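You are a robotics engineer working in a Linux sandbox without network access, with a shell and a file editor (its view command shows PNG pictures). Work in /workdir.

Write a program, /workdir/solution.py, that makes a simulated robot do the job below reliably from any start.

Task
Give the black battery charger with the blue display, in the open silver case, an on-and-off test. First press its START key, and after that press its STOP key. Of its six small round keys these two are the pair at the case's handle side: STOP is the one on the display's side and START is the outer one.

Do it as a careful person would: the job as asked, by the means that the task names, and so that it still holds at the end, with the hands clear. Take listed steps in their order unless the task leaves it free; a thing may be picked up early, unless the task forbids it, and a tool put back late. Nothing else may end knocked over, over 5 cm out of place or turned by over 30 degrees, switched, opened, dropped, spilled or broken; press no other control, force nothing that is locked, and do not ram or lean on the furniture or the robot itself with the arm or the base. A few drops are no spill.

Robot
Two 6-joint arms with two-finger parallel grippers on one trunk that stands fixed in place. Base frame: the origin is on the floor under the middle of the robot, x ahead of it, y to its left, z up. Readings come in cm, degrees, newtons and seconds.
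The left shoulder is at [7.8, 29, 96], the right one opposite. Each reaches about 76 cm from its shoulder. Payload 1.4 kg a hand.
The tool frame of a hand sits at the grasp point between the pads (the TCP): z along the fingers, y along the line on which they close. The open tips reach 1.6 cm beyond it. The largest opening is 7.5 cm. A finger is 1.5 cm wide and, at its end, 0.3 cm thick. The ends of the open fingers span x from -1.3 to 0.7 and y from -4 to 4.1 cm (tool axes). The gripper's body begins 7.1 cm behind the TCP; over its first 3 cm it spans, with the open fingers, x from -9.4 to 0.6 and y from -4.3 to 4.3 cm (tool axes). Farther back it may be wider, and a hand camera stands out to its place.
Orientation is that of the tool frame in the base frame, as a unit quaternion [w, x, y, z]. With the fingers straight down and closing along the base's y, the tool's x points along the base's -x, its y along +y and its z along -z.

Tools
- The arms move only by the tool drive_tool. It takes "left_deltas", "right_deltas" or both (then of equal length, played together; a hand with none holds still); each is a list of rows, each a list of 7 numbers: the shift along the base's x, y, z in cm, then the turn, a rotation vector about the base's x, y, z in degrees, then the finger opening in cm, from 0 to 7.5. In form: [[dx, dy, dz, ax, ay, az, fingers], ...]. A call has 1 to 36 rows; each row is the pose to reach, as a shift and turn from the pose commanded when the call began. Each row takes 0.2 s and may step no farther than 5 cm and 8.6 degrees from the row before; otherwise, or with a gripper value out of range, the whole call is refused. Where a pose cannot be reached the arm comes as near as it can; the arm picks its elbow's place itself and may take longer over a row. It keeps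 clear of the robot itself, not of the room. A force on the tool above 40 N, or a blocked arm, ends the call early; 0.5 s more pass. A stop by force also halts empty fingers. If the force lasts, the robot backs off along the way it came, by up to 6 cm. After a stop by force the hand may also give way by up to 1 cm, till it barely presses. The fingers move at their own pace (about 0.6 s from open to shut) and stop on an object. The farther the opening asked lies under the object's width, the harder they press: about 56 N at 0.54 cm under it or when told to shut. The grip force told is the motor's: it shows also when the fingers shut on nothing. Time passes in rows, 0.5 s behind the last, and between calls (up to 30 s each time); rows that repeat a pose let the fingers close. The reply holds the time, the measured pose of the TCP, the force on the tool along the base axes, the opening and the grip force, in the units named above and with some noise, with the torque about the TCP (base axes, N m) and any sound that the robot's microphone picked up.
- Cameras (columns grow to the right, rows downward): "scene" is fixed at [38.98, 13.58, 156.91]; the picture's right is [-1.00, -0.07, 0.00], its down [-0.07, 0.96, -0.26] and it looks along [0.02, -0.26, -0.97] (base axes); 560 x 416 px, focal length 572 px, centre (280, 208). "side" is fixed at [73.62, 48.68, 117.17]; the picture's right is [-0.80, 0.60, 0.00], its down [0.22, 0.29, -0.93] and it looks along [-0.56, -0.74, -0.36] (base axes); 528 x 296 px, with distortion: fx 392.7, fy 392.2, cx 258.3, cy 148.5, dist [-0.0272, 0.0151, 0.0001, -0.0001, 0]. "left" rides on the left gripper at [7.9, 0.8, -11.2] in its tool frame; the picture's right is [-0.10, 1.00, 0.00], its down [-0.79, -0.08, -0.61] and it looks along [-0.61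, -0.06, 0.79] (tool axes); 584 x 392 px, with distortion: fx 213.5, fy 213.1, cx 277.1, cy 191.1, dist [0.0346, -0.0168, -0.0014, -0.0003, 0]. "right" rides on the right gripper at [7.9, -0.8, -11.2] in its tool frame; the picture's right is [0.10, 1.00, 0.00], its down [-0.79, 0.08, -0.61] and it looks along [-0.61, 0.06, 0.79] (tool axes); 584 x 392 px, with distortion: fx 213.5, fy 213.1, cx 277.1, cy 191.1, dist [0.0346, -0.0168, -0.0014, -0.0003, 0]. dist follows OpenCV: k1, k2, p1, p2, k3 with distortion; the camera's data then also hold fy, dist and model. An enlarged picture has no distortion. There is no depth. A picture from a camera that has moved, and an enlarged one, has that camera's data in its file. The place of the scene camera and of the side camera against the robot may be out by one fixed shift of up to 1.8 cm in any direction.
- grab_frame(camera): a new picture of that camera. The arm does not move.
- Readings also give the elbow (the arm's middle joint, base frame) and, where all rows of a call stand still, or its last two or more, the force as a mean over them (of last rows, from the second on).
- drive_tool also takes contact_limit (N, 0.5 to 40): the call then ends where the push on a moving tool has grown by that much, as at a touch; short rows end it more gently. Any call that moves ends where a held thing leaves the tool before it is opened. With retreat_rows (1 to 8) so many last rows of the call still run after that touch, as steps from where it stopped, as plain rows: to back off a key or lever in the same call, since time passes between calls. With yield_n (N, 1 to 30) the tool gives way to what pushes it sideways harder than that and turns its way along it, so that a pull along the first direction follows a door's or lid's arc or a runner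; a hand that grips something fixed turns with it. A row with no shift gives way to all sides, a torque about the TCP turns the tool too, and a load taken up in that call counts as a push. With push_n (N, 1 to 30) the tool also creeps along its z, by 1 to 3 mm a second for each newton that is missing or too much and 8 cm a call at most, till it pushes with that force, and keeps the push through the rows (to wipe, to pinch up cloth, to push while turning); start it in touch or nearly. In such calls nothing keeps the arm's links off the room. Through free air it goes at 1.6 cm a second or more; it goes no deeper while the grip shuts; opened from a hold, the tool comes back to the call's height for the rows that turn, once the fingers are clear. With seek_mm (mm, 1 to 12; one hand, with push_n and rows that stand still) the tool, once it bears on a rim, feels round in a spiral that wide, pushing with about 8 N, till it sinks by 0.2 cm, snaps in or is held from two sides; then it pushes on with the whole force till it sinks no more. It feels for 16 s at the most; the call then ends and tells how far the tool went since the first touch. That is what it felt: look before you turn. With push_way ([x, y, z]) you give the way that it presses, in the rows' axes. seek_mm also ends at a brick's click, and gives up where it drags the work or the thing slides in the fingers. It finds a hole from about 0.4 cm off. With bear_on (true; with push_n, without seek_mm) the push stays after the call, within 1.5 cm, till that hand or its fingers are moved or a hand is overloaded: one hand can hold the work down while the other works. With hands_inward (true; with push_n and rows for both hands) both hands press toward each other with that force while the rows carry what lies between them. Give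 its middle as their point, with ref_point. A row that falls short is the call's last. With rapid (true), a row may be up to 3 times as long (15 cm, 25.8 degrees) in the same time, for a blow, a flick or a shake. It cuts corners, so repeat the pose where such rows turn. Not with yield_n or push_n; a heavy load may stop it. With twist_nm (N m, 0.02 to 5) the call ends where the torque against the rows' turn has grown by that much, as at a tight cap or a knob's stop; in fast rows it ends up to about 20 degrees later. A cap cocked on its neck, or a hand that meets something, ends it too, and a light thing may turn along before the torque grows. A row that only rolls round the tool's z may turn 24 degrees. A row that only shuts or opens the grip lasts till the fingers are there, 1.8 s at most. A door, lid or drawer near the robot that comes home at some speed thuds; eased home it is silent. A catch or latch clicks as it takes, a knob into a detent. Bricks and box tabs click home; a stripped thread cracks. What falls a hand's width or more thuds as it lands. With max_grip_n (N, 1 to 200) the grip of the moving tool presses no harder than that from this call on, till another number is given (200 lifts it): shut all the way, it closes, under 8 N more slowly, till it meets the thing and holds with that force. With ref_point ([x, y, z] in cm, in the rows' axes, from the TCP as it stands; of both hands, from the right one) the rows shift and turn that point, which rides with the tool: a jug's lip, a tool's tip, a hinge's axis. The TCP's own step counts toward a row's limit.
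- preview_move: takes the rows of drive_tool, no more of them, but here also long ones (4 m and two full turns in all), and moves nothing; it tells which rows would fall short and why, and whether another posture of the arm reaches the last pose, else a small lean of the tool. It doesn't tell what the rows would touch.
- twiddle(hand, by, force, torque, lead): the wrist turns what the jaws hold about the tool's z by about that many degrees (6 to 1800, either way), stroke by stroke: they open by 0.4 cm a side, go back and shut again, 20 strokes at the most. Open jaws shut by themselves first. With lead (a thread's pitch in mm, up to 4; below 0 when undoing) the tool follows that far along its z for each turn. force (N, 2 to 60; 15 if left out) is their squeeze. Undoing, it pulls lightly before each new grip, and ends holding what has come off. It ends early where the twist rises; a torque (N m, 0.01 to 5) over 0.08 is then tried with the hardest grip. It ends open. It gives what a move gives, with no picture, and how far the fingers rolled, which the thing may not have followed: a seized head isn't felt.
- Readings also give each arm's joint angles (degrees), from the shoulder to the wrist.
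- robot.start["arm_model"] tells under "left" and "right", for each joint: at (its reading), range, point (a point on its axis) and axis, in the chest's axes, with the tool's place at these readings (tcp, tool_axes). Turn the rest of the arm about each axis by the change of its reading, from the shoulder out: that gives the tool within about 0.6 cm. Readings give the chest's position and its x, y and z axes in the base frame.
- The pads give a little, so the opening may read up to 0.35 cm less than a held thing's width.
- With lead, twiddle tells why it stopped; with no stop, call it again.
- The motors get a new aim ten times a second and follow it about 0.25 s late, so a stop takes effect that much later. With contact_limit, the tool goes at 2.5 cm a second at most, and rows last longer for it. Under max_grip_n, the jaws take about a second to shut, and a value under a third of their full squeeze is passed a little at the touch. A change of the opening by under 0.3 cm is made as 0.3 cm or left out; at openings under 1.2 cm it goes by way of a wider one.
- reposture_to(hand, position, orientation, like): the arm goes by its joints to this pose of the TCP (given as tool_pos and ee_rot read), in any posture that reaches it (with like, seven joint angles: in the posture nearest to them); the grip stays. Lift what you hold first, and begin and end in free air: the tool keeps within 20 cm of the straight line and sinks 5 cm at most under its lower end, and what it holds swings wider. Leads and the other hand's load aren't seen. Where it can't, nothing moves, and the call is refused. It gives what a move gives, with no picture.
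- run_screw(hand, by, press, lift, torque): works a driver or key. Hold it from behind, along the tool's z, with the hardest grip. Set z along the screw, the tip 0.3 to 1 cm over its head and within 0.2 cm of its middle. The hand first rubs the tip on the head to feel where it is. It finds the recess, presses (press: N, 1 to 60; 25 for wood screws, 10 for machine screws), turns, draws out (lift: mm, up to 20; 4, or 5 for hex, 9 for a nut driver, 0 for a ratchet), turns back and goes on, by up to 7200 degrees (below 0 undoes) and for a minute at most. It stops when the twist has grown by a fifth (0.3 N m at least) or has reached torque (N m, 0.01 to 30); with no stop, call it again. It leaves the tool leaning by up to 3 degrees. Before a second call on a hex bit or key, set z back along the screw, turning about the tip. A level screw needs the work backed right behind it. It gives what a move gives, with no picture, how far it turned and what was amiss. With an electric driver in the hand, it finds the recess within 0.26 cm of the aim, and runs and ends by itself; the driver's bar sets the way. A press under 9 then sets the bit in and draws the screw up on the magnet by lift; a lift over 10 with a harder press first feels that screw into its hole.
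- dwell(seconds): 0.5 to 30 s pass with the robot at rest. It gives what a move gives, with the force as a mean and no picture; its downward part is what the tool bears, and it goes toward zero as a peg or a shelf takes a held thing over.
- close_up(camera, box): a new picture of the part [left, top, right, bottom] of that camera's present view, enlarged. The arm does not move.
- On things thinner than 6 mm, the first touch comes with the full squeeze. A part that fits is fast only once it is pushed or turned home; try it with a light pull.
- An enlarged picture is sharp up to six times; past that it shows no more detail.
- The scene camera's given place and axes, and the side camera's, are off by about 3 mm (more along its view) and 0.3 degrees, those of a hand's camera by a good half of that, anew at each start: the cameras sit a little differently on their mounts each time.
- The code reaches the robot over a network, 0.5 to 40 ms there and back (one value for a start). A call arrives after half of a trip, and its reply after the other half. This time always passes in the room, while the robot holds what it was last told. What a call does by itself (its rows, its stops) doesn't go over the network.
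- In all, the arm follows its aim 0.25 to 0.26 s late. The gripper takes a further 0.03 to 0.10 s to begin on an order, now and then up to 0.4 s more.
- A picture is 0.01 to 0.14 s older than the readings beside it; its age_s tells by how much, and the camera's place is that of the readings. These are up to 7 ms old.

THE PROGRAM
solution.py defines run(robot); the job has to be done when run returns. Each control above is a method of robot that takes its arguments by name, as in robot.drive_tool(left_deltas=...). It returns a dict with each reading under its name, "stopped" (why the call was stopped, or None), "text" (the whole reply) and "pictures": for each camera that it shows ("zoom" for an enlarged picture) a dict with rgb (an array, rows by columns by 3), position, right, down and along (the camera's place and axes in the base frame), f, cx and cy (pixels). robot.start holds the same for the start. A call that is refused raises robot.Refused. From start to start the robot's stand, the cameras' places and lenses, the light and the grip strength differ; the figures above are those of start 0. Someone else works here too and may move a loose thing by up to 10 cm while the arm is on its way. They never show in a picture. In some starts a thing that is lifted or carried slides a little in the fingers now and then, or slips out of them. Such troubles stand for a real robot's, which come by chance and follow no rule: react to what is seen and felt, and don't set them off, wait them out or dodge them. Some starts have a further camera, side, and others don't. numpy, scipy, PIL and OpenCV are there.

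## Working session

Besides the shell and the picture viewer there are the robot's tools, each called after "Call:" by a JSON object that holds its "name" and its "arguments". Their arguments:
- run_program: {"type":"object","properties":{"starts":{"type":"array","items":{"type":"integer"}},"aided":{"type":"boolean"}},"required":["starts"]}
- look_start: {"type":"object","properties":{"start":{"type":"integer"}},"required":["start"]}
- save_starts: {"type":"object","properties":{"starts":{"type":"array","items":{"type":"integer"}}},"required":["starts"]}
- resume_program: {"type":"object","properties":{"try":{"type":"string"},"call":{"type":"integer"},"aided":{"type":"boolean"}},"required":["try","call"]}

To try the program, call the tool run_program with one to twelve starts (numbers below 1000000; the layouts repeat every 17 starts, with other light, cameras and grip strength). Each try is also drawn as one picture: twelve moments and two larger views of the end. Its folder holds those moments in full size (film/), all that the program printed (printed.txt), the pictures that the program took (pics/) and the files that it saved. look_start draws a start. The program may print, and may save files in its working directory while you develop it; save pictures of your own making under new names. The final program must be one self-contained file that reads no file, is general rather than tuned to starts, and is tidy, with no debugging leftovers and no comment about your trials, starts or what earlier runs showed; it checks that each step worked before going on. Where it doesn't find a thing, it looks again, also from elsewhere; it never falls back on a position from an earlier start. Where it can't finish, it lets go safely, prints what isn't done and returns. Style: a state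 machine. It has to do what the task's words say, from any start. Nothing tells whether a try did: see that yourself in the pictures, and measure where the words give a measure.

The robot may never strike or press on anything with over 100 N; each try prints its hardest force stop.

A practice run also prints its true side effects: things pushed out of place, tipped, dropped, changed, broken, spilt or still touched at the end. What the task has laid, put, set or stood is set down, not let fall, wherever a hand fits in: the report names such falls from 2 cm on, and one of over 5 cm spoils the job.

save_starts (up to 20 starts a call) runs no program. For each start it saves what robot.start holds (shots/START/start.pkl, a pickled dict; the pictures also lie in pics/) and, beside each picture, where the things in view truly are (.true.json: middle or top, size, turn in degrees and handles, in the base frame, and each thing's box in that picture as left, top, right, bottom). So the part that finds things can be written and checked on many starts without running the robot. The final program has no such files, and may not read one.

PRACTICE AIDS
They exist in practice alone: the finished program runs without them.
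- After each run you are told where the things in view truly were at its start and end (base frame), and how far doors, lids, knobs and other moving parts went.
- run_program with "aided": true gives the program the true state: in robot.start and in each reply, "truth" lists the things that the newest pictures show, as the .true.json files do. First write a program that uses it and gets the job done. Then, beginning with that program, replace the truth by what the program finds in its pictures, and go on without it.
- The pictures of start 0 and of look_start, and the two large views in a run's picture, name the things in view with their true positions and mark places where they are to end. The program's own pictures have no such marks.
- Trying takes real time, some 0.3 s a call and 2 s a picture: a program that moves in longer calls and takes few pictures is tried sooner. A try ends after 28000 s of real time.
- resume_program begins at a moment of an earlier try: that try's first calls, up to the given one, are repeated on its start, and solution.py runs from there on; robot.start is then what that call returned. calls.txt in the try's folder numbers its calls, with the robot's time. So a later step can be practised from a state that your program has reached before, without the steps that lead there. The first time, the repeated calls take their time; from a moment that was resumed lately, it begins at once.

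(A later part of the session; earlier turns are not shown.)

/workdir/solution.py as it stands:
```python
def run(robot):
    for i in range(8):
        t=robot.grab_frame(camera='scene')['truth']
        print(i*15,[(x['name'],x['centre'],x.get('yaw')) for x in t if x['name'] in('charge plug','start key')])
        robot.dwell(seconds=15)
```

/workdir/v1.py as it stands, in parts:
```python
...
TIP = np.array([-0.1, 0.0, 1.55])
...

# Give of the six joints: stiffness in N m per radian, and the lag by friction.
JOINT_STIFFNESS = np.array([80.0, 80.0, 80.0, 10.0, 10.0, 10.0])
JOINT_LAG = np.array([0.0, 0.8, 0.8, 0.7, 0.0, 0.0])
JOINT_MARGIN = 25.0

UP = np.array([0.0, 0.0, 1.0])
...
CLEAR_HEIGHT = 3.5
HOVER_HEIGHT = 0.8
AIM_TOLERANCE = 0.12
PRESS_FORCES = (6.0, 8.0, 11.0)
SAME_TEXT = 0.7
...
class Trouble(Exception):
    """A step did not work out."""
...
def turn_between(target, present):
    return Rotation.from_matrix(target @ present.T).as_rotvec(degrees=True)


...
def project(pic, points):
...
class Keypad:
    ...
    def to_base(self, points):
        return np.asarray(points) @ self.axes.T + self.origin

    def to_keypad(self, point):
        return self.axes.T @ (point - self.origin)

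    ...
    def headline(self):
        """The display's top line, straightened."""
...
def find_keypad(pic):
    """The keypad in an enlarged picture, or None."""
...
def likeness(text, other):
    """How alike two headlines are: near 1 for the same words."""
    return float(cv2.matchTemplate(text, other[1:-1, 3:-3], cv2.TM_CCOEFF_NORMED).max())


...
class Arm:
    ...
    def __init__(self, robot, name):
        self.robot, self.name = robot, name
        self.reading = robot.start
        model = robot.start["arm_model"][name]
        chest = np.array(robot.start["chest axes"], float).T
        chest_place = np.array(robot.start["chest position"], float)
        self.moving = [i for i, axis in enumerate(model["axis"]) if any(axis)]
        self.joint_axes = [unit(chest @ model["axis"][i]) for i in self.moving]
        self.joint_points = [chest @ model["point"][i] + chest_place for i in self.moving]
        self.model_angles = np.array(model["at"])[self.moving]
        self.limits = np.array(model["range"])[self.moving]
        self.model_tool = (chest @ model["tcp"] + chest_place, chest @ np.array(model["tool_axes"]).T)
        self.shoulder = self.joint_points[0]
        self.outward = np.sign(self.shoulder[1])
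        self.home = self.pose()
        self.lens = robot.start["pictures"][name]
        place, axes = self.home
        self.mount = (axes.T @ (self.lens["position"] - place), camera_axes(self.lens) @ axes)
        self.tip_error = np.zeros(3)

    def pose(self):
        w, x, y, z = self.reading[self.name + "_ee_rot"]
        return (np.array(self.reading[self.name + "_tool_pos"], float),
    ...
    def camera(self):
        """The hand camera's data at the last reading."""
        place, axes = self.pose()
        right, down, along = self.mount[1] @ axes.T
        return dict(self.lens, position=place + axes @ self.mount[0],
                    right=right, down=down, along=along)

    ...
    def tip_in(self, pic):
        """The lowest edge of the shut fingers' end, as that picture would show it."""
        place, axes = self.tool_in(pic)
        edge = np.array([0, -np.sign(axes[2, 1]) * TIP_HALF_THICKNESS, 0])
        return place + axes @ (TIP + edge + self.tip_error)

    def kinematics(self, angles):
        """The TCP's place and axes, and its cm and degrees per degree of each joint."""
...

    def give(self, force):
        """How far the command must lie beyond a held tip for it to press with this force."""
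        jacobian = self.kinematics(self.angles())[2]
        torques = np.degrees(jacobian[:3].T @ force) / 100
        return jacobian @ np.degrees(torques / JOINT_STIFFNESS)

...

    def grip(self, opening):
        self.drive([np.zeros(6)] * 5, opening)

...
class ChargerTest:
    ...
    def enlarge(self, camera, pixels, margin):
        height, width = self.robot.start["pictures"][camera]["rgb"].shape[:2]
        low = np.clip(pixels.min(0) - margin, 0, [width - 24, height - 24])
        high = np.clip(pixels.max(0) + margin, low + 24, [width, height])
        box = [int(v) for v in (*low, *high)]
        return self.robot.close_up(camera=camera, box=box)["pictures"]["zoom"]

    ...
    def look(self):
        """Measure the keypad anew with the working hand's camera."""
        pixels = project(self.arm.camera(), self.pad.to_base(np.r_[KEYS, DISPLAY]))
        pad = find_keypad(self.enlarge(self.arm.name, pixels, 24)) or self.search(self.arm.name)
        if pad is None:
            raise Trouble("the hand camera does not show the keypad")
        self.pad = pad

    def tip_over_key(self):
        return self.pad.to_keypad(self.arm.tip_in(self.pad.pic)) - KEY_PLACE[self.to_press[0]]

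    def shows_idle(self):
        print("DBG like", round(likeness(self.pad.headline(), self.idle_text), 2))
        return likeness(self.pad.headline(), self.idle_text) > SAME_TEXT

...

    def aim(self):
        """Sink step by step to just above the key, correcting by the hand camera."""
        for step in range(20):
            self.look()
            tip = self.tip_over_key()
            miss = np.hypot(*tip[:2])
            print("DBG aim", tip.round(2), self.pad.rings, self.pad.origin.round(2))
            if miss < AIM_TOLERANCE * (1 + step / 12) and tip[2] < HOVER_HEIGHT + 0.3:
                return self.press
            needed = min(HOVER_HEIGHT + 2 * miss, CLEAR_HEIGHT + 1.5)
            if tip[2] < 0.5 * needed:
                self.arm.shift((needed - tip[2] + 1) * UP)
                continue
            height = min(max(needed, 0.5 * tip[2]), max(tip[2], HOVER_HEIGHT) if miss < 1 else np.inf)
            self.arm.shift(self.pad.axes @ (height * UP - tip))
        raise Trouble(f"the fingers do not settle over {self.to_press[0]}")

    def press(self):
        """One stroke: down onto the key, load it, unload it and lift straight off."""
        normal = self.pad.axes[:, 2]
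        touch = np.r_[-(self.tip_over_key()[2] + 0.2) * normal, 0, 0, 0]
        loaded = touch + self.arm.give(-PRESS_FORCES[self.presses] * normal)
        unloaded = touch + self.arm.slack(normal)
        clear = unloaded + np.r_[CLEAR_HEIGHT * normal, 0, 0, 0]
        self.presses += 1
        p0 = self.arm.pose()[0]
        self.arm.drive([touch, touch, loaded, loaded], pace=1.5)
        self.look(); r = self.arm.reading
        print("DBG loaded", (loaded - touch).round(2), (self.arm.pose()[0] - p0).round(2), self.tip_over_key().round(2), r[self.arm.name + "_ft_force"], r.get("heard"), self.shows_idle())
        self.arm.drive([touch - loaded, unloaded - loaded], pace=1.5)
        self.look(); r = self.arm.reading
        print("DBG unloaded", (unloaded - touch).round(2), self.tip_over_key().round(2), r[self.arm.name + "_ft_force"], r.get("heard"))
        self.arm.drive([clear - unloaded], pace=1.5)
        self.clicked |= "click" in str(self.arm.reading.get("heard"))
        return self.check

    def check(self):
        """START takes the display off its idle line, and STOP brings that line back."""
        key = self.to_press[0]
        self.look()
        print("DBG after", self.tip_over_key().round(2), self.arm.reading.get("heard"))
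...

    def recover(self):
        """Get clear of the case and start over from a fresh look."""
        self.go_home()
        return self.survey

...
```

```bash
cd /workdir && cp v1.py solution.py && ls runs runs/006* && ls runs/006*/* | head -50 && cat truth.py && cat shots/0/pics/*scene*.true.json 2>/dev/null | head -c 5000; ls shots/0 shots/0/pics
```

```text
runs:
002_start0
003_start0
003_start1
003_start2
004_start2
005_start3
005_start4
005_start8
006_start0
006_start1
006_start2
007_start0

runs/006_start0:
calls.txt
film
film.png
pics
printed.txt
solution.py

runs/006_start1:
calls.txt
film
film.png
pics
printed.txt
solution.py

runs/006_start2:
calls.txt
film
film.png
pics
printed.txt
solution.py
runs/006_start0/calls.txt
runs/006_start0/film.png
runs/006_start0/printed.txt
runs/006_start0/solution.py
runs/006_start1/calls.txt
runs/006_start1/film.png
runs/006_start1/printed.txt
runs/006_start1/solution.py
runs/006_start2/calls.txt
runs/006_start2/film.png
runs/006_start2/printed.txt
runs/006_start2/solution.py

runs/006_start0/film:
00_0s.png
01_0s.png
02_5s.png
03_10s.png
04_16s.png
05_21s.png
06_21s.png
07_53s.png
08_84s.png
09_89s.png
10_94s.png
11_99s.png

runs/006_start0/pics:
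000_left.json
000_left.png
000_right.json
000_right.png
000_scene.json
000_scene.png
000_side.json
000_side.png
001_scene.json
001_scene.png
002_zoom.json
002_zoom.png
006_zoom.json
006_zoom.png
008_zoom.json
008_zoom.png
010_zoom.json
010_zoom.png
014_zoom.json
014_zoom.png
016_zoom.json
016_zoom.png
import json,glob
def things(s):
    T={}
    for f in sorted(glob.glob(f'shots/{s}/pics/*.true.json')):
        for t in json.load(open(f))['things']: T.setdefault(t['name'],t)
    return T
if __name__=='__main__':
  for s in range(17):
    T=things(s)
    c=[t for n,t in T.items() if 'charger' in n]
    print(s,*[ (n.split()[0],T[n]['centre']) for n in ['start key','stop key','plus key','minus key','case handle'] if n in T],[(t['name'],t['centre'],t.get('yaw'),t.get('size')) for t in c])
  N={}
  for s in range(17):
    for n,t in things(s).items(): N.setdefault(n,(s,t))
  for n,(s,t) in N.items(): print(s,{k:v for k,v in t.items() if k!='box'})
{"time_s": 0.0, "things": [{"name": "start key", "centre": [51.9, -2.0, 80.2], "handles": [[51.9, -2.0, 80.4]], "moves": "slides", "axis": [0.0, 0.0, -1.0], "now": -0.0, "shut_open": [0.0, 0.2], "box": [183, 230, 193, 240]}, {"name": "stop key", "centre": [51.9, 0.0, 80.2], "handles": [[51.9, 0.0, 80.4]], "moves": "slides", "axis": [0.0, 0.0, -1.0], "now": -0.0, "shut_open": [0.0, 0.2], "box": [181, 245, 191, 255]}, {"name": "left case latch", "centre": [42.4, 14.6, 78.5], "handles": [[41.3, 14.8, 77.1]], "moves": "turns", "axis": [0.0, -1.0, 0.0], "pivot": [43.8, 14.8, 80.8], "now": 146.0, "shut_open": [0.0, 146.0], "box": [234, 370, 246, 381]}, {"name": "right case latch", "centre": [42.4, -14.8, 78.5], "handles": [[41.3, -14.9, 77.1]], "moves": "turns", "axis": [0.0, -1.0, 0.0], "pivot": [43.8, -14.9, 80.8], "now": 146.0, "shut_open":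 [0.0, 146.0], "box": [254, 142, 279, 172]}, {"name": "case handle", "centre": [41.9, 0.0, 76.6], "handles": [[41.4, 0.0, 75.7]], "moves": "turns", "axis": [0.0, 1.0, 0.0], "pivot": [44.1, 0.0, 79.8], "now": 33.0, "shut_open": [33.0, 165.0], "box": [243, 200, 273, 295]}, {"name": "ribbon balance board", "centre": [47.7, -13.5, 77.7], "size": [11.4, 2.6, 5.7], "yaw": -90.0, "tilt": 0, "foot_top_z": [74.9, 80.6], "box": [219, 122, 233, 207]}, {"name": "battery charger", "centre": [55.3, 6.7, 78.2], "size": [19.8, 18.0, 6.7], "yaw": -90.0, "tilt": 0, "foot_top_z": [74.9, 81.6], "box": [71, 218, 230, 382]}, {"name": "case divider", "centre": [55.1, -12.9, 78.7], "size": [1.2, 11.8, 7.6], "yaw": -90.0, "tilt": 0, "foot_top_z": [74.9, 82.5], "box": [128, 146, 219, 176]}, {"name": "case divider", "centre": [55.0, -14.1, 78.6], "size": [1.2, 11.8, 7.4], "yaw": -90.0, "tilt": 0, "foot_top_z": [74.9, 82.3], "box": [130, 138, 221, 167]}, {"name": "case divider", "centre": [55.1, -11.6, 78.8], "size": [1.2, 11.8, 7.8], "yaw": -90.0, "tilt": 0, "foot_top_z": [74.9, 82.6], "box": [126, 154, 219, 184]}, {"name": "case divider", "centre": [55.0, -15.4, 78.5], "size": [1.2, 11.8, 7.2], "yaw": -90.0, "tilt": 0, "foot_top_z": [74.9, 82.1], "box": [132, 130, 221, 160]}, {"name": "charge lead", "centre": [52.6, -7.2, 76.7], "corners": [[55.5, -8.9, 77.2], [55.5, -3.1, 78.6], [49.1, -5.7, 76.5], [51.2, -10.4, 76.1]], "top_z": 78.8, "box": [163, 179, 218, 226]}, {"name": "charge plug", "centre": [50.9, -4.3, 75.7], "size": [1.6, 0.9, 2.9], "yaw": 154.0, "tilt": 90, "foot_top_z": [74.9, 76.5], "box": [191, 223, 217, 227]}, {"name": "carton lid", "centre": [57.9, -19.6, 82.7], "handles": [[57.9, -21.7, 82.7]], "moves": "turns", "axis": [-1.0, 0.0, 0.0], "pivot": [57.9, -17.0, 82.7], "now": -0.0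, "shut_open": [0.0, 130.0], "box": [100, 88, 212, 126]}, {"name": "minus key", "centre": [55.0, 0.1, 80.2], "handles": [[55.0, 0.1, 80.4]], "moves": "slides", "axis": [0.0, 0.0, -1.0], "now": -0.0, "shut_open": [0.0, 0.2], "box": [158, 243, 168, 253]}, {"name": "plus key", "centre": [55.0, -1.9, 80.2], "handles": [[55.0, -1.9, 80.4]], "moves": "slides", "axis": [0.0, 0.0, -1.0], "now": -0.0, "shut_open": [0.0, 0.2], "box": [160, 229, 170, 239]}]}shots/0:
pics
start.pkl

shots/0/pics:
000_left.json
000_left.png
000_left.true.json
000_right.json
000_right.png
000_right.true.json
000_scene.json
000_scene.png
000_scene.true.json
000_side.json
000_side.png
000_side.true.json
```

View /workdir/start0/pics/000_scene.png

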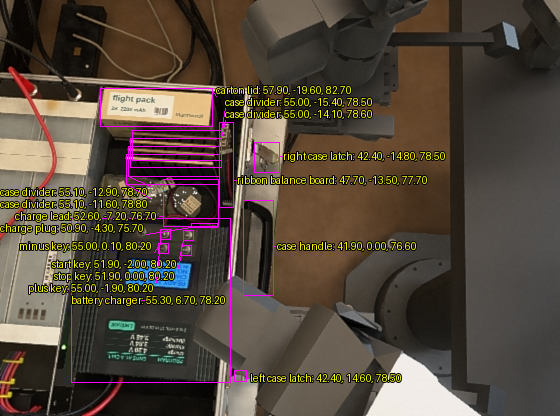

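```bash
cd /workdir && cp v1.py core.py && python - <<'EOF'
import re
s=open('core.py').read()

s=s.replace('''# Give of the six joints: stiffness in N m per radian, and the lag by friction.
JOINT_STIFFNESS = np.array([80.0, 80.0, 80.0, 10.0, 10.0, 10.0])
JOINT_LAG = np.array([0.0, 0.8, 0.8, 0.7, 0.0, 0.0])
JOINT_MARGIN = 25.0
''','''# The six joints: stiffness in N m per radian, and the angle by which friction
# makes each trail its command. Fine moves use the base, shoulder and wrist only.
JOINT_STIFFNESS = np.array([80.0, 80.0, 80.0, 10.0, 10.0, 10.0])
JOINT_LAG = np.array([0.2, 0.7, 0.6, 0.5, 0.15, 0.2])
JOINT_MARGIN = 25.0
STEERING = [0, 1, 3]
''')
s=s.replace("PRESS_FORCES = (6.0, 8.0, 11.0)","PRESS_FORCES = (4.5, 6.5, 9.0)")
s=s.replace('''        self.tip_error = np.zeros(3)

    def pose(self):''','''        self.tip_error = np.zeros(3)
        self.lag = np.zeros(6)

    def pose(self):''')

a=s.index("    def give(self, force):"); b=s.index("    def grip(self, opening):")
s=s[:a]+'''    def tip_rates(self):
        """The cm that the fingers' end goes per degree of each joint."""
        _, axes, jacobian = self.kinematics(self.angles())
        return jacobian[:3] + np.cross(np.radians(jacobian[3:].T), axes @ TIP).T

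    def turns_for(self, shift):
        """The turns of the steering joints that shift the fingers' end so."""
        turns = np.zeros(6)
        turns[STEERING] = np.linalg.solve(self.tip_rates()[:, STEERING], shift)
        return turns

    def give(self, force):
        """How far the joints' command must lie beyond a held tip to press with this force."""
        torques = np.degrees(self.tip_rates().T @ force) / 100
        return np.degrees(torques / JOINT_STIFFNESS)

    def slack(self, turns):
        """The command that friction swallows before the joints turn this way."""
        share = np.minimum(np.abs(turns) / (0.3 * JOINT_LAG), 1)
        return share * (JOINT_LAG * np.sign(turns) - self.lag)

    def drive(self, waypoints, opening=0.0, pace=2.0):
        """Go through waypoints: shifts and turns from the commanded pose."""
        rows, last = [], np.zeros(6)
        for point in waypoints:
            step = point - last
            count = int(max(np.linalg.norm(step[:3]) / pace, np.linalg.norm(step[3:]) / 6)) + 1
            rows += [[*map(float, last + step * (i + 1) / count), opening] for i in range(count)]
            last = point
        before = self.angles()
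        self.reading = self.robot.drive_tool(**{self.name + "_deltas": rows})
        asked = np.linalg.lstsq(self.kinematics(before)[2], last, rcond=None)[0]
        moved = self.angles() - before
        self.lag = np.where(np.abs(moved) > 0.25, JOINT_LAG * np.sign(moved),
                            np.clip(self.lag + asked - moved, -JOINT_LAG, JOINT_LAG))
        if self.reading["stopped"]:
            raise Trouble(f"the {self.name} arm was stopped: {self.reading['stopped']}")

    def drive_joints(self, commands, pace=2.0):
        """Go through changes of the commanded joint angles."""
        angles = self.angles() + self.lag
        place, axes, _ = self.kinematics(angles)
        poses = [self.kinematics(angles + command) for command in commands]
        self.drive([np.r_[p - place, turn_between(a, axes)] for p, a, _ in poses], pace=pace)

    def nudge(self, shift):
        turns = self.turns_for(shift)
        self.drive_joints([turns + self.slack(turns)], pace=1.5)

    def stroke(self, way, gap, force):
        """Touch what lies a gap away, load it, unload it and draw straight back."""
        inward, outward = self.turns_for(gap * way), self.turns_for(-CLEAR_HEIGHT * way)
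        give = self.give(force * way)
        touching = inward + self.slack(inward)
        loaded = inward + give + self.slack(give)
        unloaded = inward + self.slack(outward)
        self.drive_joints([touching, loaded, loaded, unloaded, unloaded + outward], pace=1.5)

'''+s[b:]

s=s.replace('''        print("DBG like", round(likeness(self.pad.headline(), self.idle_text), 2))\n''','')
s=re.sub(r' *print\("DBG tip".*\n','',s)
s=re.sub(r' *print\("DBG", arm.name.*\n','',s)

a=s.index("    def aim(self):"); b=s.index("    def recover(self):")
s=s[:a]+'''    def aim(self):
        """Sink step by step to just above the key, correcting by the hand camera."""
        for step in range(20):
            self.look()
            tip = self.tip_over_key()
            miss = np.hypot(*tip[:2])
            if miss > 4:
                raise Trouble("the keypad is no longer under the hand")
            if miss < AIM_TOLERANCE * (1 + step / 12) and tip[2] < HOVER_HEIGHT + 0.3:
                return self.press
            safe = min(HOVER_HEIGHT + 2 * miss, CLEAR_HEIGHT)
            if tip[2] < 0.5 * safe:
                self.arm.nudge((safe + 0.5 - tip[2]) * UP)
            else:
                height = min(max(safe, 0.5 * tip[2]), tip[2])
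                self.arm.nudge(self.pad.axes @ (height * UP - tip))
        raise Trouble(f"the fingers do not settle over {self.to_press[0]}")

    def press(self):
        """One stroke on the key, firmer with each repeat."""
        force = PRESS_FORCES[self.presses]
        self.presses += 1
        self.arm.stroke(-self.pad.axes[:, 2], self.tip_over_key()[2] + 0.2, force)
        self.clicked |= "click" in str(self.arm.reading.get("heard"))
        return self.check

    def check(self):
        """START takes the display off its idle line, and STOP brings that line back."""
        key = self.to_press[0]
        self.look()
        if self.shows_idle() != (key == "STOP"):
            if self.presses < len(PRESS_FORCES):
                return self.aim
            if not self.clicked:
                return self.withdraw
            self.unconfirmed.append(key)
        self.to_press.pop(0)
        self.presses, self.clicked = 0, False
        return self.aim if self.to_press else self.withdraw

'''+s[b:]
open('core.py','w').write(s)
EOF
cat > dbg.py <<'EOF'


# ---- development hooks
def _wrap(cls, name, after):
    f = getattr(cls, name)
    def g(self, *a, **k):
        r = f(self, *a, **k)
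        after(self, r, *a, **k)
        return r
    g.__name__ = name
    setattr(cls, name, g)

def _truth(self):
    if "truth" not in self.robot.start:
        return ""
    out = {}
    for cam in (self.arm.name,):
        t = self.robot.grab_frame(camera=cam)["truth"]
        t = t["things"] if isinstance(t, dict) and "things" in t else t
        if isinstance(t, dict):
            t = sum([v["things"] if isinstance(v, dict) else v for v in t.values() if not isinstance(v, (int, float))], [])
        for x in t:
            if x["name"] in ("charge plug", "battery charger"):
                out[x["name"][:8]] = (x["centre"], x.get("yaw"))
    return out

_wrap(Arm, "nudge", lambda s, r, sh: print("   nudge", sh.round(2), "lag", s.lag.round(1)[[0, 1, 2, 3]]))
_wrap(ChargerTest, "look", lambda s, r: print("tip", s.tip_over_key().round(2), end=" "))
_wrap(ChargerTest, "press", lambda s, r: print("\nPRESS", s.arm.reading.get("heard"), _truth(s)))
_wrap(ChargerTest, "calibrate", lambda s, r: print("\nCAL", s.arm.tip_error.round(2), _truth(s)))
_wrap(ChargerTest, "check", lambda s, r: print("CHECK", round(likeness(s.pad.headline(), s.idle_text), 2)))
EOF
cat core.py dbg.py > solution.py && python -c "import solution" && cat runs/006_start1/printed.txt | head -60
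```

```text
DBG right lean 22 [56.69 -2.24 80.98]
DBG tip [0.11235543 0.09       0.0653931 ] 45 [np.float64(1.0), np.float64(1.01)] 1.99 -0.1492537313432829
DBG aim [-0.17  0.52  5.3 ] 6 [57.15 -1.54 80.75]
DBG aim [-0.11  0.19  2.87] 6 [57.25 -1.76 80.75]
DBG aim [0.25 0.16 2.16] 6 [57.22 -1.79 80.67]
DBG aim [-0.33 -0.11  0.61] 6 [57.26 -1.78 80.77]
DBG aim [-0.58 -0.22  1.38] 6 [57.27 -1.75 80.83]
DBG aim [0.75 0.37 3.97] 6 [57.23 -1.72 80.68]
DBG aim [-0.6  -0.33  0.42] 5 [57.34 -1.76 80.84]
DBG aim [-0.69 -0.45  2.68] 6 [57.28 -1.76 80.8 ]
DBG aim [0.75 0.19 5.  ] 6 [57.22 -1.67 80.68]
DBG aim [-0.47 -0.35  0.93] 6 [57.21 -1.63 80.8 ]
DBG aim [-0.65 -0.43  2.04] 6 [57.23 -1.67 80.83]
DBG aim [0.65 0.15 4.32] 6 [57.04 -1.49 80.53]
DBG aim [-0.36 -0.26  0.87] 6 [57.12 -1.5  80.78]
DBG aim [0.36 0.13 1.94] 6 [57.09 -1.5  80.67]
DBG aim [-0.1  -0.07  0.94] 6 [57.12 -1.5  80.75]
DBG like 0.36
DBG loaded [-1.91 -1.3  -3.68 -4.14  5.35 -0.02] [-0.1  -0.06 -1.26] [-0.17 -0.01 -0.04] [-5.7, -3.2, 6.3] click, click False
DBG unloaded [ 0.51  0.23  2.28  0.74 -1.64  0.  ] [-0.07  0.11  0.55] [6.5, 2.4, -1.7] None
DBG after [0.04 0.16 4.27] None
DBG like 0.36
DBG like 0.36
DBG aim [ 0.16 -1.63  4.87] 6 [57.17 -1.53 80.78]
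DBG aim [ 0.33 -0.07  5.62] 5 [57.07 -1.49 80.63]
DBG aim [0.08 0.22 3.09] 4 [57.07 -1.45 80.71]
DBG aim [0.01 0.19 1.46] 4 [57.11 -1.58 80.66]
DBG aim [-0.21  0.08  0.83] 5 [57.15 -1.66 80.73]
DBG aim [-0.11  0.13  0.75] 5 [57.18 -1.72 80.71]
DBG like 0.99
DBG loaded [-2.03 -1.42 -3.93 -4.48  5.65 -0.01] [ 0.05 -0.01 -1.05] [ 0.01  0.18 -0.05] [-6.6, -3.3, 5.6] click True
DBG unloaded [ 0.52  0.26  2.31  0.79 -1.62 -0.  ] [0.05 0.16 0.36] [2.7, 1.7, -2.0] None
DBG after [0.33 0.29 3.66] None
DBG like 1.0
Done: START and then STOP were pressed, and the display answered to both.
```

Call:
{"name": "run_program", "arguments": {"starts": [0,1,2], "aided": true}}

```text
start 0: the program ran to its end; ended at 29 s after 36 calls; force stops 0; side effects: none; picture: runs/008_start0/film.png
truly, at the start (base frame, cm): start key middle [51.9, -2.0, 80.2], slid to -0.0 (shut 0.0, open 0.2); stop key middle [51.9, 0.0, 80.2], slid to -0.0 (shut 0.0, open 0.2); left case latch middle [42.4, 14.6, 78.5], turned to 146.0 degrees (shut 0.0, open 146.0); right case latch middle [42.4, -14.8, 78.5], turned to 146.0 degrees (shut 0.0, open 146.0); case handle middle [41.9, 0.0, 76.6], turned to 33.0 degrees (shut 33.0, open 165.0); ribbon balance board middle [47.7, -13.5, 77.7], turned -90.0 degrees; battery charger middle [55.3, 6.7, 78.2], turned -90.0 degrees; case divider middle [55.1, -12.9, 78.7], turned -90.0 degrees; case divider middle [55.0, -14.1, 78.6], turned -90.0 degrees; case divider middle [55.1, -11.6, 78.8], turned -90.0 degrees; case divider middle [55.0, -15.4, 78.5], turned -90.0 degrees; charge lead middle [52.6, -7.2, 76.7]; charge plug middle [50.9, -4.3, 75.7], turned 154.0 degrees; carton lid middle [57.9, -19.6, 82.7], turned to -0.0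 degrees (shut 0.0, open 130.0); minus key middle [55.0, 0.1, 80.2], slid to -0.0 (shut 0.0, open 0.2); plus key middle [55.0, -1.9, 80.2], slid to -0.0 (shut 0.0, open 0.2)
truly, at the end (base frame, cm): start key middle [51.9, -2.0, 80.2], slid to -0.0 (shut 0.0, open 0.2); stop key middle [51.9, 0.0, 80.2], slid to -0.0 (shut 0.0, open 0.2); right case latch middle [42.4, -14.8, 78.5], turned to 146.0 degrees (shut 0.0, open 146.0); left case latch middle [42.4, 14.6, 78.5], turned to 146.0 degrees (shut 0.0, open 146.0); ribbon balance board middle [47.7, -13.5, 77.7], turned -90.0 degrees; case handle middle [41.9, 0.0, 76.6], turned to 33.0 degrees (shut 33.0, open 165.0); case divider middle [55.1, -12.9, 78.7], turned -90.0 degrees; case divider middle [55.0, -14.1, 78.6], turned -90.0 degrees; case divider middle [55.1, -11.6, 78.8], turned -90.0 degrees; case divider middle [55.0, -15.4, 78.5], turned -90.0 degrees; carton lid middle [57.9, -19.6, 82.7], turned to -0.0 degrees (shut 0.0, open 130.0); charge lead middle [52.6, -7.2, 76.7]; charge plug middle [50.9, -4.3, 75.7], turned 169.0 degrees; plus key middle [55.0, -1.9, 80.2], slid to -0.0 (shut 0.0, open 0.2); minus key middle [55.0, 0.1, 80.2], slid to -0.0 (shut 0.0, open 0.2); battery carton middle [57.9, -19.4, 78.8], turned -90.0 degrees
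truly, parts that move: start key slides from 0 (shut) to 2 (open) mm: -0 at the start, -0 to -0 on the way, -0 at the end; stop key slides from 0 (shut) to 2 (open) mm: -0 at the start, -0 to -0 on the way, -0 at the end; left case latch turns from 0 (shut) to 146 (open) degrees: 146 at the start, 146 to 146 on the way, 146 at the end; right case latch turns from 0 (shut) to 146 (open) degrees: 146 at the start, 146 to 146 on the way, 146 at the end; case handle turns from 33 (shut) to 165 (open) degrees: 33 at the start, 33 to 33 on the way, 33 at the end; carton lid turns from 0 (shut) to 130 (open) degrees: -0 at the start, -0 to -0 on the way, -0 at the end; minus key slides from 0 (shut) to 2 (open) mm: -0 at the start, -0 to -0 on the way, -0 at the end; plus key slides from 0 (shut) to 2 (open) mm: -0 at the start, -0 to -0 on the way, -0 at the end
tip [-0.03  0.65 10.74] 
CAL [-0.27 -0.17  0.1 ] {'charge p': ([50.9, -4.3, 75.7], 154.0), 'battery ': ([55.3, 6.7, 78.2], -90.0)}
tip [-0.52 -0.09  4.81]    nudge [ 0.41  0.16 -2.42] lag [-0.2  0.7  0.6 -0.5]
tip [-0.51 -0.03  2.12]    nudge [ 0.49  0.04 -0.32] lag [-0.2  0.7  0.6 -0.5]
tip [-0.09  0.21  2.04]    nudge [ 0.06 -0.19 -0.79] lag [-0.2  0.7  0.6 -0.5]
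tip [-0.02  0.1   1.29]    nudge [ 0.01 -0.09 -0.29] lag [-0.2  0.7  0.5 -0.5]
tip [-0.06 -0.08  0.93] 
PRESS click {'charge p': ([50.9, -4.3, 75.7], 169.0), 'battery ': ([55.3, 6.7, 78.2], -90.0)}
tip [-0.42 -0.28  2.74] CHECK 0.34
tip [-0.42 -2.28  2.74]    nudge [0.46 2.27 0.05] lag [ 0.2  0.7  0.6 -0.5]
tip [0.28 0.03 3.36]    nudge [-0.36  0.02 -1.67] lag [ 0.2  0.7  0.6 -0.5]
tip [0.05 0.1  1.65]    nudge [-0.08 -0.08 -0.63] lag [-0.   0.7 -0.6 -0.5]
tip [-0.09  0.06  0.82] 
PRESS click, click {'charge p': ([50.9, -4.3, 75.7], 169.0), 'battery ': ([55.3, 6.7, 78.2], -90.0)}
tip [-0.26 -0.06  3.23] CHECK 1.0
Done: START and then STOP were pressed, and the display answered to both.

start 1: the program ran to its end; ended at 31 s after 38 calls; force stops 0; side effects: none; picture: runs/008_start1/film.png
truly, at the start (base frame, cm): start key middle [56.9, -2.0, 80.2], slid to -0.0 (shut 0.0, open 0.2); stop key middle [56.9, 0.0, 80.2], slid to -0.0 (shut 0.0, open 0.2); right case latch middle [47.4, -14.8, 78.5], turned to 146.0 degrees (shut 0.0, open 146.0); left case latch middle [47.4, 14.6, 78.5], turned to 146.0 degrees (shut 0.0, open 146.0); ribbon balance board middle [52.7, -13.5, 77.7], turned -90.0 degrees; case handle middle [46.9, 0.0, 76.6], turned to 33.0 degrees (shut 33.0, open 165.0); case divider middle [60.0, -15.4, 78.5], turned -90.0 degrees; case divider middle [60.0, -14.1, 78.6], turned -90.0 degrees; carton lid middle [62.9, -19.6, 82.7], turned to -0.0 degrees (shut 0.0, open 130.0); case divider middle [60.1, -12.9, 78.7], turned -90.0 degrees; case divider middle [60.1, -11.6, 78.8], turned -90.0 degrees; charge lead middle [57.6, -7.2, 76.7]; charge plug middle [55.9, -4.3, 75.7], turned 154.0 degrees; battery carton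 middle [62.9, -19.4, 78.8], turned -90.0 degrees; plus key middle [60.0, -1.9, 80.2], slid to -0.0 (shut 0.0, open 0.2); minus key middle [60.0, 0.1, 80.2], slid to -0.0 (shut 0.0, open 0.2)
truly, at the end (base frame, cm): start key middle [56.9, -1.9, 80.2], slid to -0.0 (shut 0.0, open 0.2); stop key middle [56.9, 0.1, 80.2], slid to -0.0 (shut 0.0, open 0.2); right case latch middle [47.4, -14.8, 78.5], turned to 146.0 degrees (shut 0.0, open 146.0); ribbon balance board middle [52.7, -13.5, 77.7], turned -90.0 degrees; case handle middle [46.9, 0.0, 76.6], turned to 33.0 degrees (shut 33.0, open 165.0); left case latch middle [47.4, 14.6, 78.5], turned to 146.0 degrees (shut 0.0, open 146.0); case divider middle [60.0, -15.4, 78.5], turned -90.0 degrees; case divider middle [60.0, -14.1, 78.6], turned -90.0 degrees; carton lid middle [62.9, -19.6, 82.7], turned to -0.0 degrees (shut 0.0, open 130.0); case divider middle [60.1, -12.9, 78.7], turned -90.0 degrees; case divider middle [60.1, -11.6, 78.8], turned -90.0 degrees; charge lead middle [57.6, -7.2, 76.7]; battery carton middle [62.9, -19.4, 78.8], turned -90.0 degrees; plus key middle [60.0, -1.9, 80.2], slid to -0.0 (shut 0.0, open 0.2); minus key middle [60.0, 0.1, 80.2], slid to -0.0 (shut 0.0, open 0.2); cell count key middle [63.1, -1.9, 80.2], slid to -0.0 (shut 0.0, open 0.2)
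truly, parts that move: start key slides from 0 (shut) to 2 (open) mm: -0 at the start, -0 to -0 on the way, -0 at the end; stop key slides from 0 (shut) to 2 (open) mm: -0 at the start, -0 to -0 on the way, -0 at the end; right case latch turns from 0 (shut) to 146 (open) degrees: 146 at the start, 146 to 146 on the way, 146 at the end; left case latch turns from 0 (shut) to 146 (open) degrees: 146 at the start, 146 to 146 on the way, 146 at the end; case handle turns from 33 (shut) to 165 (open) degrees: 33 at the start, 33 to 33 on the way, 33 at the end; carton lid turns from 0 (shut) to 130 (open) degrees: -0 at the start, -0 to -0 on the way, -0 at the end; plus key slides from 0 (shut) to 2 (open) mm: -0 at the start, -0 to -0 on the way, -0 at the end; minus key slides from 0 (shut) to 2 (open) mm: -0 at the start, -0 to -0 on the way, -0 at the end
tip [-0.19 -0.92  9.51] 
CAL [ 0.19  0.09 -0.06] {'charge p': ([55.9, -4.3, 75.7], 154.0), 'battery ': ([60.3, 6.7, 78.2], -90.0)}
tip [-0.17  0.48  4.9 ]    nudge [ 0.19 -0.43 -2.46] lag [-0.2  0.7  0.6 -0.5]
tip [-0.24  0.28  2.68]    nudge [ 0.24 -0.27 -1.14] lag [-0.2  0.7  0.6 -0.5]
tip [-0.21  0.05  1.24]    nudge [ 0.21 -0.05 -0.01] lag [-0.1  0.7  0.6 -0.5]
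tip [0.08 0.06 1.  ] 
PRESS click, click {'charge p': ([55.9, -4.3, 75.7], 169.0), 'battery ': ([60.3, 6.7, 78.2], -90.0)}
tip [-0.28 -0.29  3.09] CHECK 0.36
tip [-0.36 -2.32  3.09]    nudge [0.41 2.31 0.04] lag [ 0.2  0.7 -0.6 -0.5]
tip [0.51 0.06 3.87]    nudge [-0.5  -0.02 -1.94] lag [ 0.2  0.7 -0.2  0.5]
tip [-0.13 -0.21  1.77]    nudge [ 0.14  0.22 -0.46] lag [ 0.2  0.7  0.6 -0.5]
tip [ 0.12 -0.09  1.16]    nudge [-0.12  0.09 -0.06] lag [ 0.2  0.7 -0.6  0.5]
tip [-0.04 -0.15  0.89] 
PRESS click {'charge p': ([55.9, -4.3, 75.7], 169.0), 'battery ': ([60.3, 6.7, 78.2], -90.0)}
tip [-0.26 -0.2   3.08] CHECK 1.0
Done: START and then STOP were pressed, and the display answered to both.

start 2: the program ran to its end; ended at 31 s after 32 calls; force stops 0; side effects: none; picture: runs/008_start2/film.png
truly, at the start (base frame, cm): start key middle [61.9, -2.0, 80.2], slid to -0.0 (shut 0.0, open 0.2); stop key middle [61.9, 0.0, 80.2], slid to -0.0 (shut 0.0, open 0.2); right case latch middle [52.4, -14.8, 78.5], turned to 146.0 degrees (shut 0.0, open 146.0); left case latch middle [52.4, 14.6, 78.5], turned to 146.0 degrees (shut 0.0, open 146.0); case handle middle [51.9, 0.0, 76.6], turned to 33.0 degrees (shut 33.0, open 165.0); ribbon balance board middle [57.7, -13.5, 77.7], turned -90.0 degrees; case divider middle [65.0, -15.4, 78.5], turned -90.0 degrees; case divider middle [65.0, -14.1, 78.6], turned -90.0 degrees; case divider middle [65.1, -12.9, 78.7], turned -90.0 degrees; carton lid middle [67.9, -19.6, 82.7], turned to -0.0 degrees (shut 0.0, open 130.0); case divider middle [65.1, -11.6, 78.8], turned -90.0 degrees; charge lead middle [62.6, -7.2, 76.7]; charge plug middle [60.9, -4.3, 75.7], turned 154.0 degrees; battery charger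 middle [65.3, 6.7, 78.2], turned -90.0 degrees; battery carton middle [67.9, -19.4, 78.8], turned -90.0 degrees; minus key middle [65.0, 0.1, 80.2], slid to -0.0 (shut 0.0, open 0.2)
truly, at the end (base frame, cm): start key middle [61.9, -1.9, 80.2], slid to -0.0 (shut 0.0, open 0.2); stop key middle [61.9, 0.1, 80.2], slid to -0.0 (shut 0.0, open 0.2); right case latch middle [52.4, -14.8, 78.5], turned to 146.0 degrees (shut 0.0, open 146.0); ribbon balance board middle [57.7, -13.5, 77.7], turned -90.0 degrees; left case latch middle [52.4, 14.6, 78.5], turned to 146.0 degrees (shut 0.0, open 146.0); case handle middle [51.9, 0.0, 76.6], turned to 33.0 degrees (shut 33.0, open 165.0); case divider middle [65.0, -15.4, 78.5], turned -90.0 degrees; case divider middle [65.0, -14.1, 78.6], turned -90.0 degrees; case divider middle [65.1, -12.9, 78.7], turned -90.0 degrees; carton lid middle [67.9, -19.6, 82.7], turned to -0.0 degrees (shut 0.0, open 130.0); case divider middle [65.1, -11.6, 78.8], turned -90.0 degrees; charge lead middle [62.6, -7.2, 76.7]; charge plug middle [60.9, -4.3, 75.7], turned 169.0 degrees; battery carton middle [67.9, -19.4, 78.8], turned -90.0 degrees; plus key middle [65.0, -1.9, 80.2], slid to -0.0 (shut 0.0, open 0.2); minus key middle [65.0, 0.1, 80.2], slid to -0.0 (shut 0.0, open 0.2)
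truly, parts that move: start key slides from 0 (shut) to 2 (open) mm: -0 at the start, -0 to -0 on the way, -0 at the end; stop key slides from 0 (shut) to 2 (open) mm: -0 at the start, -0 to -0 on the way, -0 at the end; right case latch turns from 0 (shut) to 146 (open) degrees: 146 at the start, 146 to 146 on the way, 146 at the end; left case latch turns from 0 (shut) to 146 (open) degrees: 146 at the start, 146 to 146 on the way, 146 at the end; case handle turns from 33 (shut) to 165 (open) degrees: 33 at the start, 33 to 33 on the way, 33 at the end; carton lid turns from 0 (shut) to 130 (open) degrees: -0 at the start, -0 to -0 on the way, -0 at the end; minus key slides from 0 (shut) to 2 (open) mm: -0 at the start, -0 to -0 on the way, -0 at the end; plus key slides from 0 (shut) to 2 (open) mm: -0 at the start, -0 to -0 on the way, -0 at the end
tip [-0.01 -1.19  9.96] 
CAL [ 0.16 -0.07 -0.16] {'charge p': ([60.9, -4.3, 75.7], 154.0), 'battery ': ([65.3, 6.7, 78.2], -90.0)}
tip [-0.26 -0.04  4.34]    nudge [ 0.31 -0.01 -2.17] lag [-0.2  0.7  0.6 -0.5]
tip [0.02 0.1  2.71]    nudge [ 0.01 -0.13 -1.35] lag [-0.2  0.7 -0.6 -0.5]
tip [-0.13 -0.01  1.03] 
PRESS click, click {'charge p': ([60.9, -4.3, 75.7], 169.0), 'battery ': ([65.3, 6.7, 78.2], -90.0)}
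tip [-0.47 -0.24  2.74] CHECK 0.38
tip [-0.46 -2.24  2.73]    nudge [ 0.47  2.24 -0.05] lag [ 0.2  0.7 -0.6 -0.5]
tip [ 0.35 -0.11  3.52]    nudge [-0.32  0.06 -1.77] lag [ 0.2  0.7 -0.6 -0.5]
tip [ 0.03 -0.11  1.49]    nudge [-0.02  0.1  -0.46] lag [ 0.1  0.7 -0.5 -0.5]
tip [-0.01  0.02  1.09] 
PRESS click {'charge p': ([60.9, -4.3, 75.7], 169.0), 'battery ': ([65.4, 6.7, 78.2], -90.0)}
tip [-0.57  0.25  2.62] CHECK 1.0
Done: START and then STOP were pressed, and the display answered to both.
```

```bash
cd /workdir && python - <<'EOF'
s=open('core.py').read()
a=s.index("    def drive_joints(self"); b=s.index("    def grip(self, opening):")
s=s[:a]+'''    def waypoint(self, command):
        """The shift and turn that go with a change of the commanded joint angles."""
        angles = self.angles() + self.lag
        (place, axes, _), (new_place, new_axes, _) = map(self.kinematics, (angles, angles + command))
        return np.r_[new_place - place, turn_between(new_axes, axes)]

    def nudge(self, shift):
        turns = self.turns_for(shift)
        self.drive([self.waypoint(turns + self.slack(turns))], pace=1.5)

    def stroke(self, way, gap, force):
        """Touch what lies a gap away, press it and draw straight back; tells of a click."""
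        inward, outward = self.turns_for(gap * way), self.turns_for(-CLEAR_HEIGHT * way)
        give = self.give(force * way)
        touching = self.waypoint(inward + self.slack(inward))
        loaded = self.waypoint(inward + give + self.slack(give))
        unloaded = self.waypoint(inward + self.slack(outward))
        clear = self.waypoint(inward + self.slack(outward) + outward)
        self.drive([touching], pace=0.3)
        self.drive([loaded - touching], pace=4.0)
        clicked = "click" in str(self.reading.get("heard"))
        self.drive([unloaded - loaded, clear - loaded], pace=3.0)
        return clicked

'''+s[b:]
s=s.replace('''        self.arm.stroke(-self.pad.axes[:, 2], self.tip_over_key()[2] + 0.2, force)
        self.clicked |= "click" in str(self.arm.reading.get("heard"))
''','''        gap = self.tip_over_key()[2] + OVERTRAVEL
        self.clicked |= self.arm.stroke(-self.pad.axes[:, 2], gap, force)
''')
s=s.replace("PRESS_FORCES = (4.5, 6.5, 9.0)","OVERTRAVEL = 0.3\nPRESS_FORCES = (5.0, 7.0, 10.0)")
open('core.py','w').write(s)
EOF
cat > dbg.py <<'EOF'


# ---- development hooks
def _wrap(cls, name, after):
    f = getattr(cls, name)
    def g(self, *a, **k):
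        r = f(self, *a, **k)
        after(self, r, *a, **k)
        return r
    g.__name__ = name
    setattr(cls, name, g)

_job = []
def _drive(s, r, w, opening=0.0, pace=2.0):
    if pace in (0.3, 4.0):
        j = _job[0]
        pad = j.pad
        pixels = project(s.camera(), pad.to_base(np.r_[KEYS, DISPLAY]))
        p = find_keypad(j.enlarge(s.name, pixels, 24))
        tip = (p.to_keypad(s.tip_in(p.pic)) - KEY_PLACE[j.to_press[0]]).round(2) if p else None
        print("\n  ", "touch" if pace == 0.3 else "load", tip, s.reading.get("heard"), s.reading[s.name + "_ft_force"], end="")

_wrap(ChargerTest, "__init__", lambda s, r, robot: _job.append(s))
_wrap(Arm, "drive", _drive)
_wrap(ChargerTest, "look", lambda s, r: print(s.tip_over_key().round(2), end=" "))
_wrap(ChargerTest, "press", lambda s, r: print("\n   release", s.arm.reading.get("heard"), end=" "))
_wrap(ChargerTest, "calibrate", lambda s, r: print("CAL", s.arm.tip_error.round(2)))
_wrap(ChargerTest, "check", lambda s, r: print("CHECK", round(likeness(s.pad.headline(), s.idle_text), 2)))
EOF
cat core.py dbg.py > solution.py && python -c "import solution"
```

```text
(no output)
```

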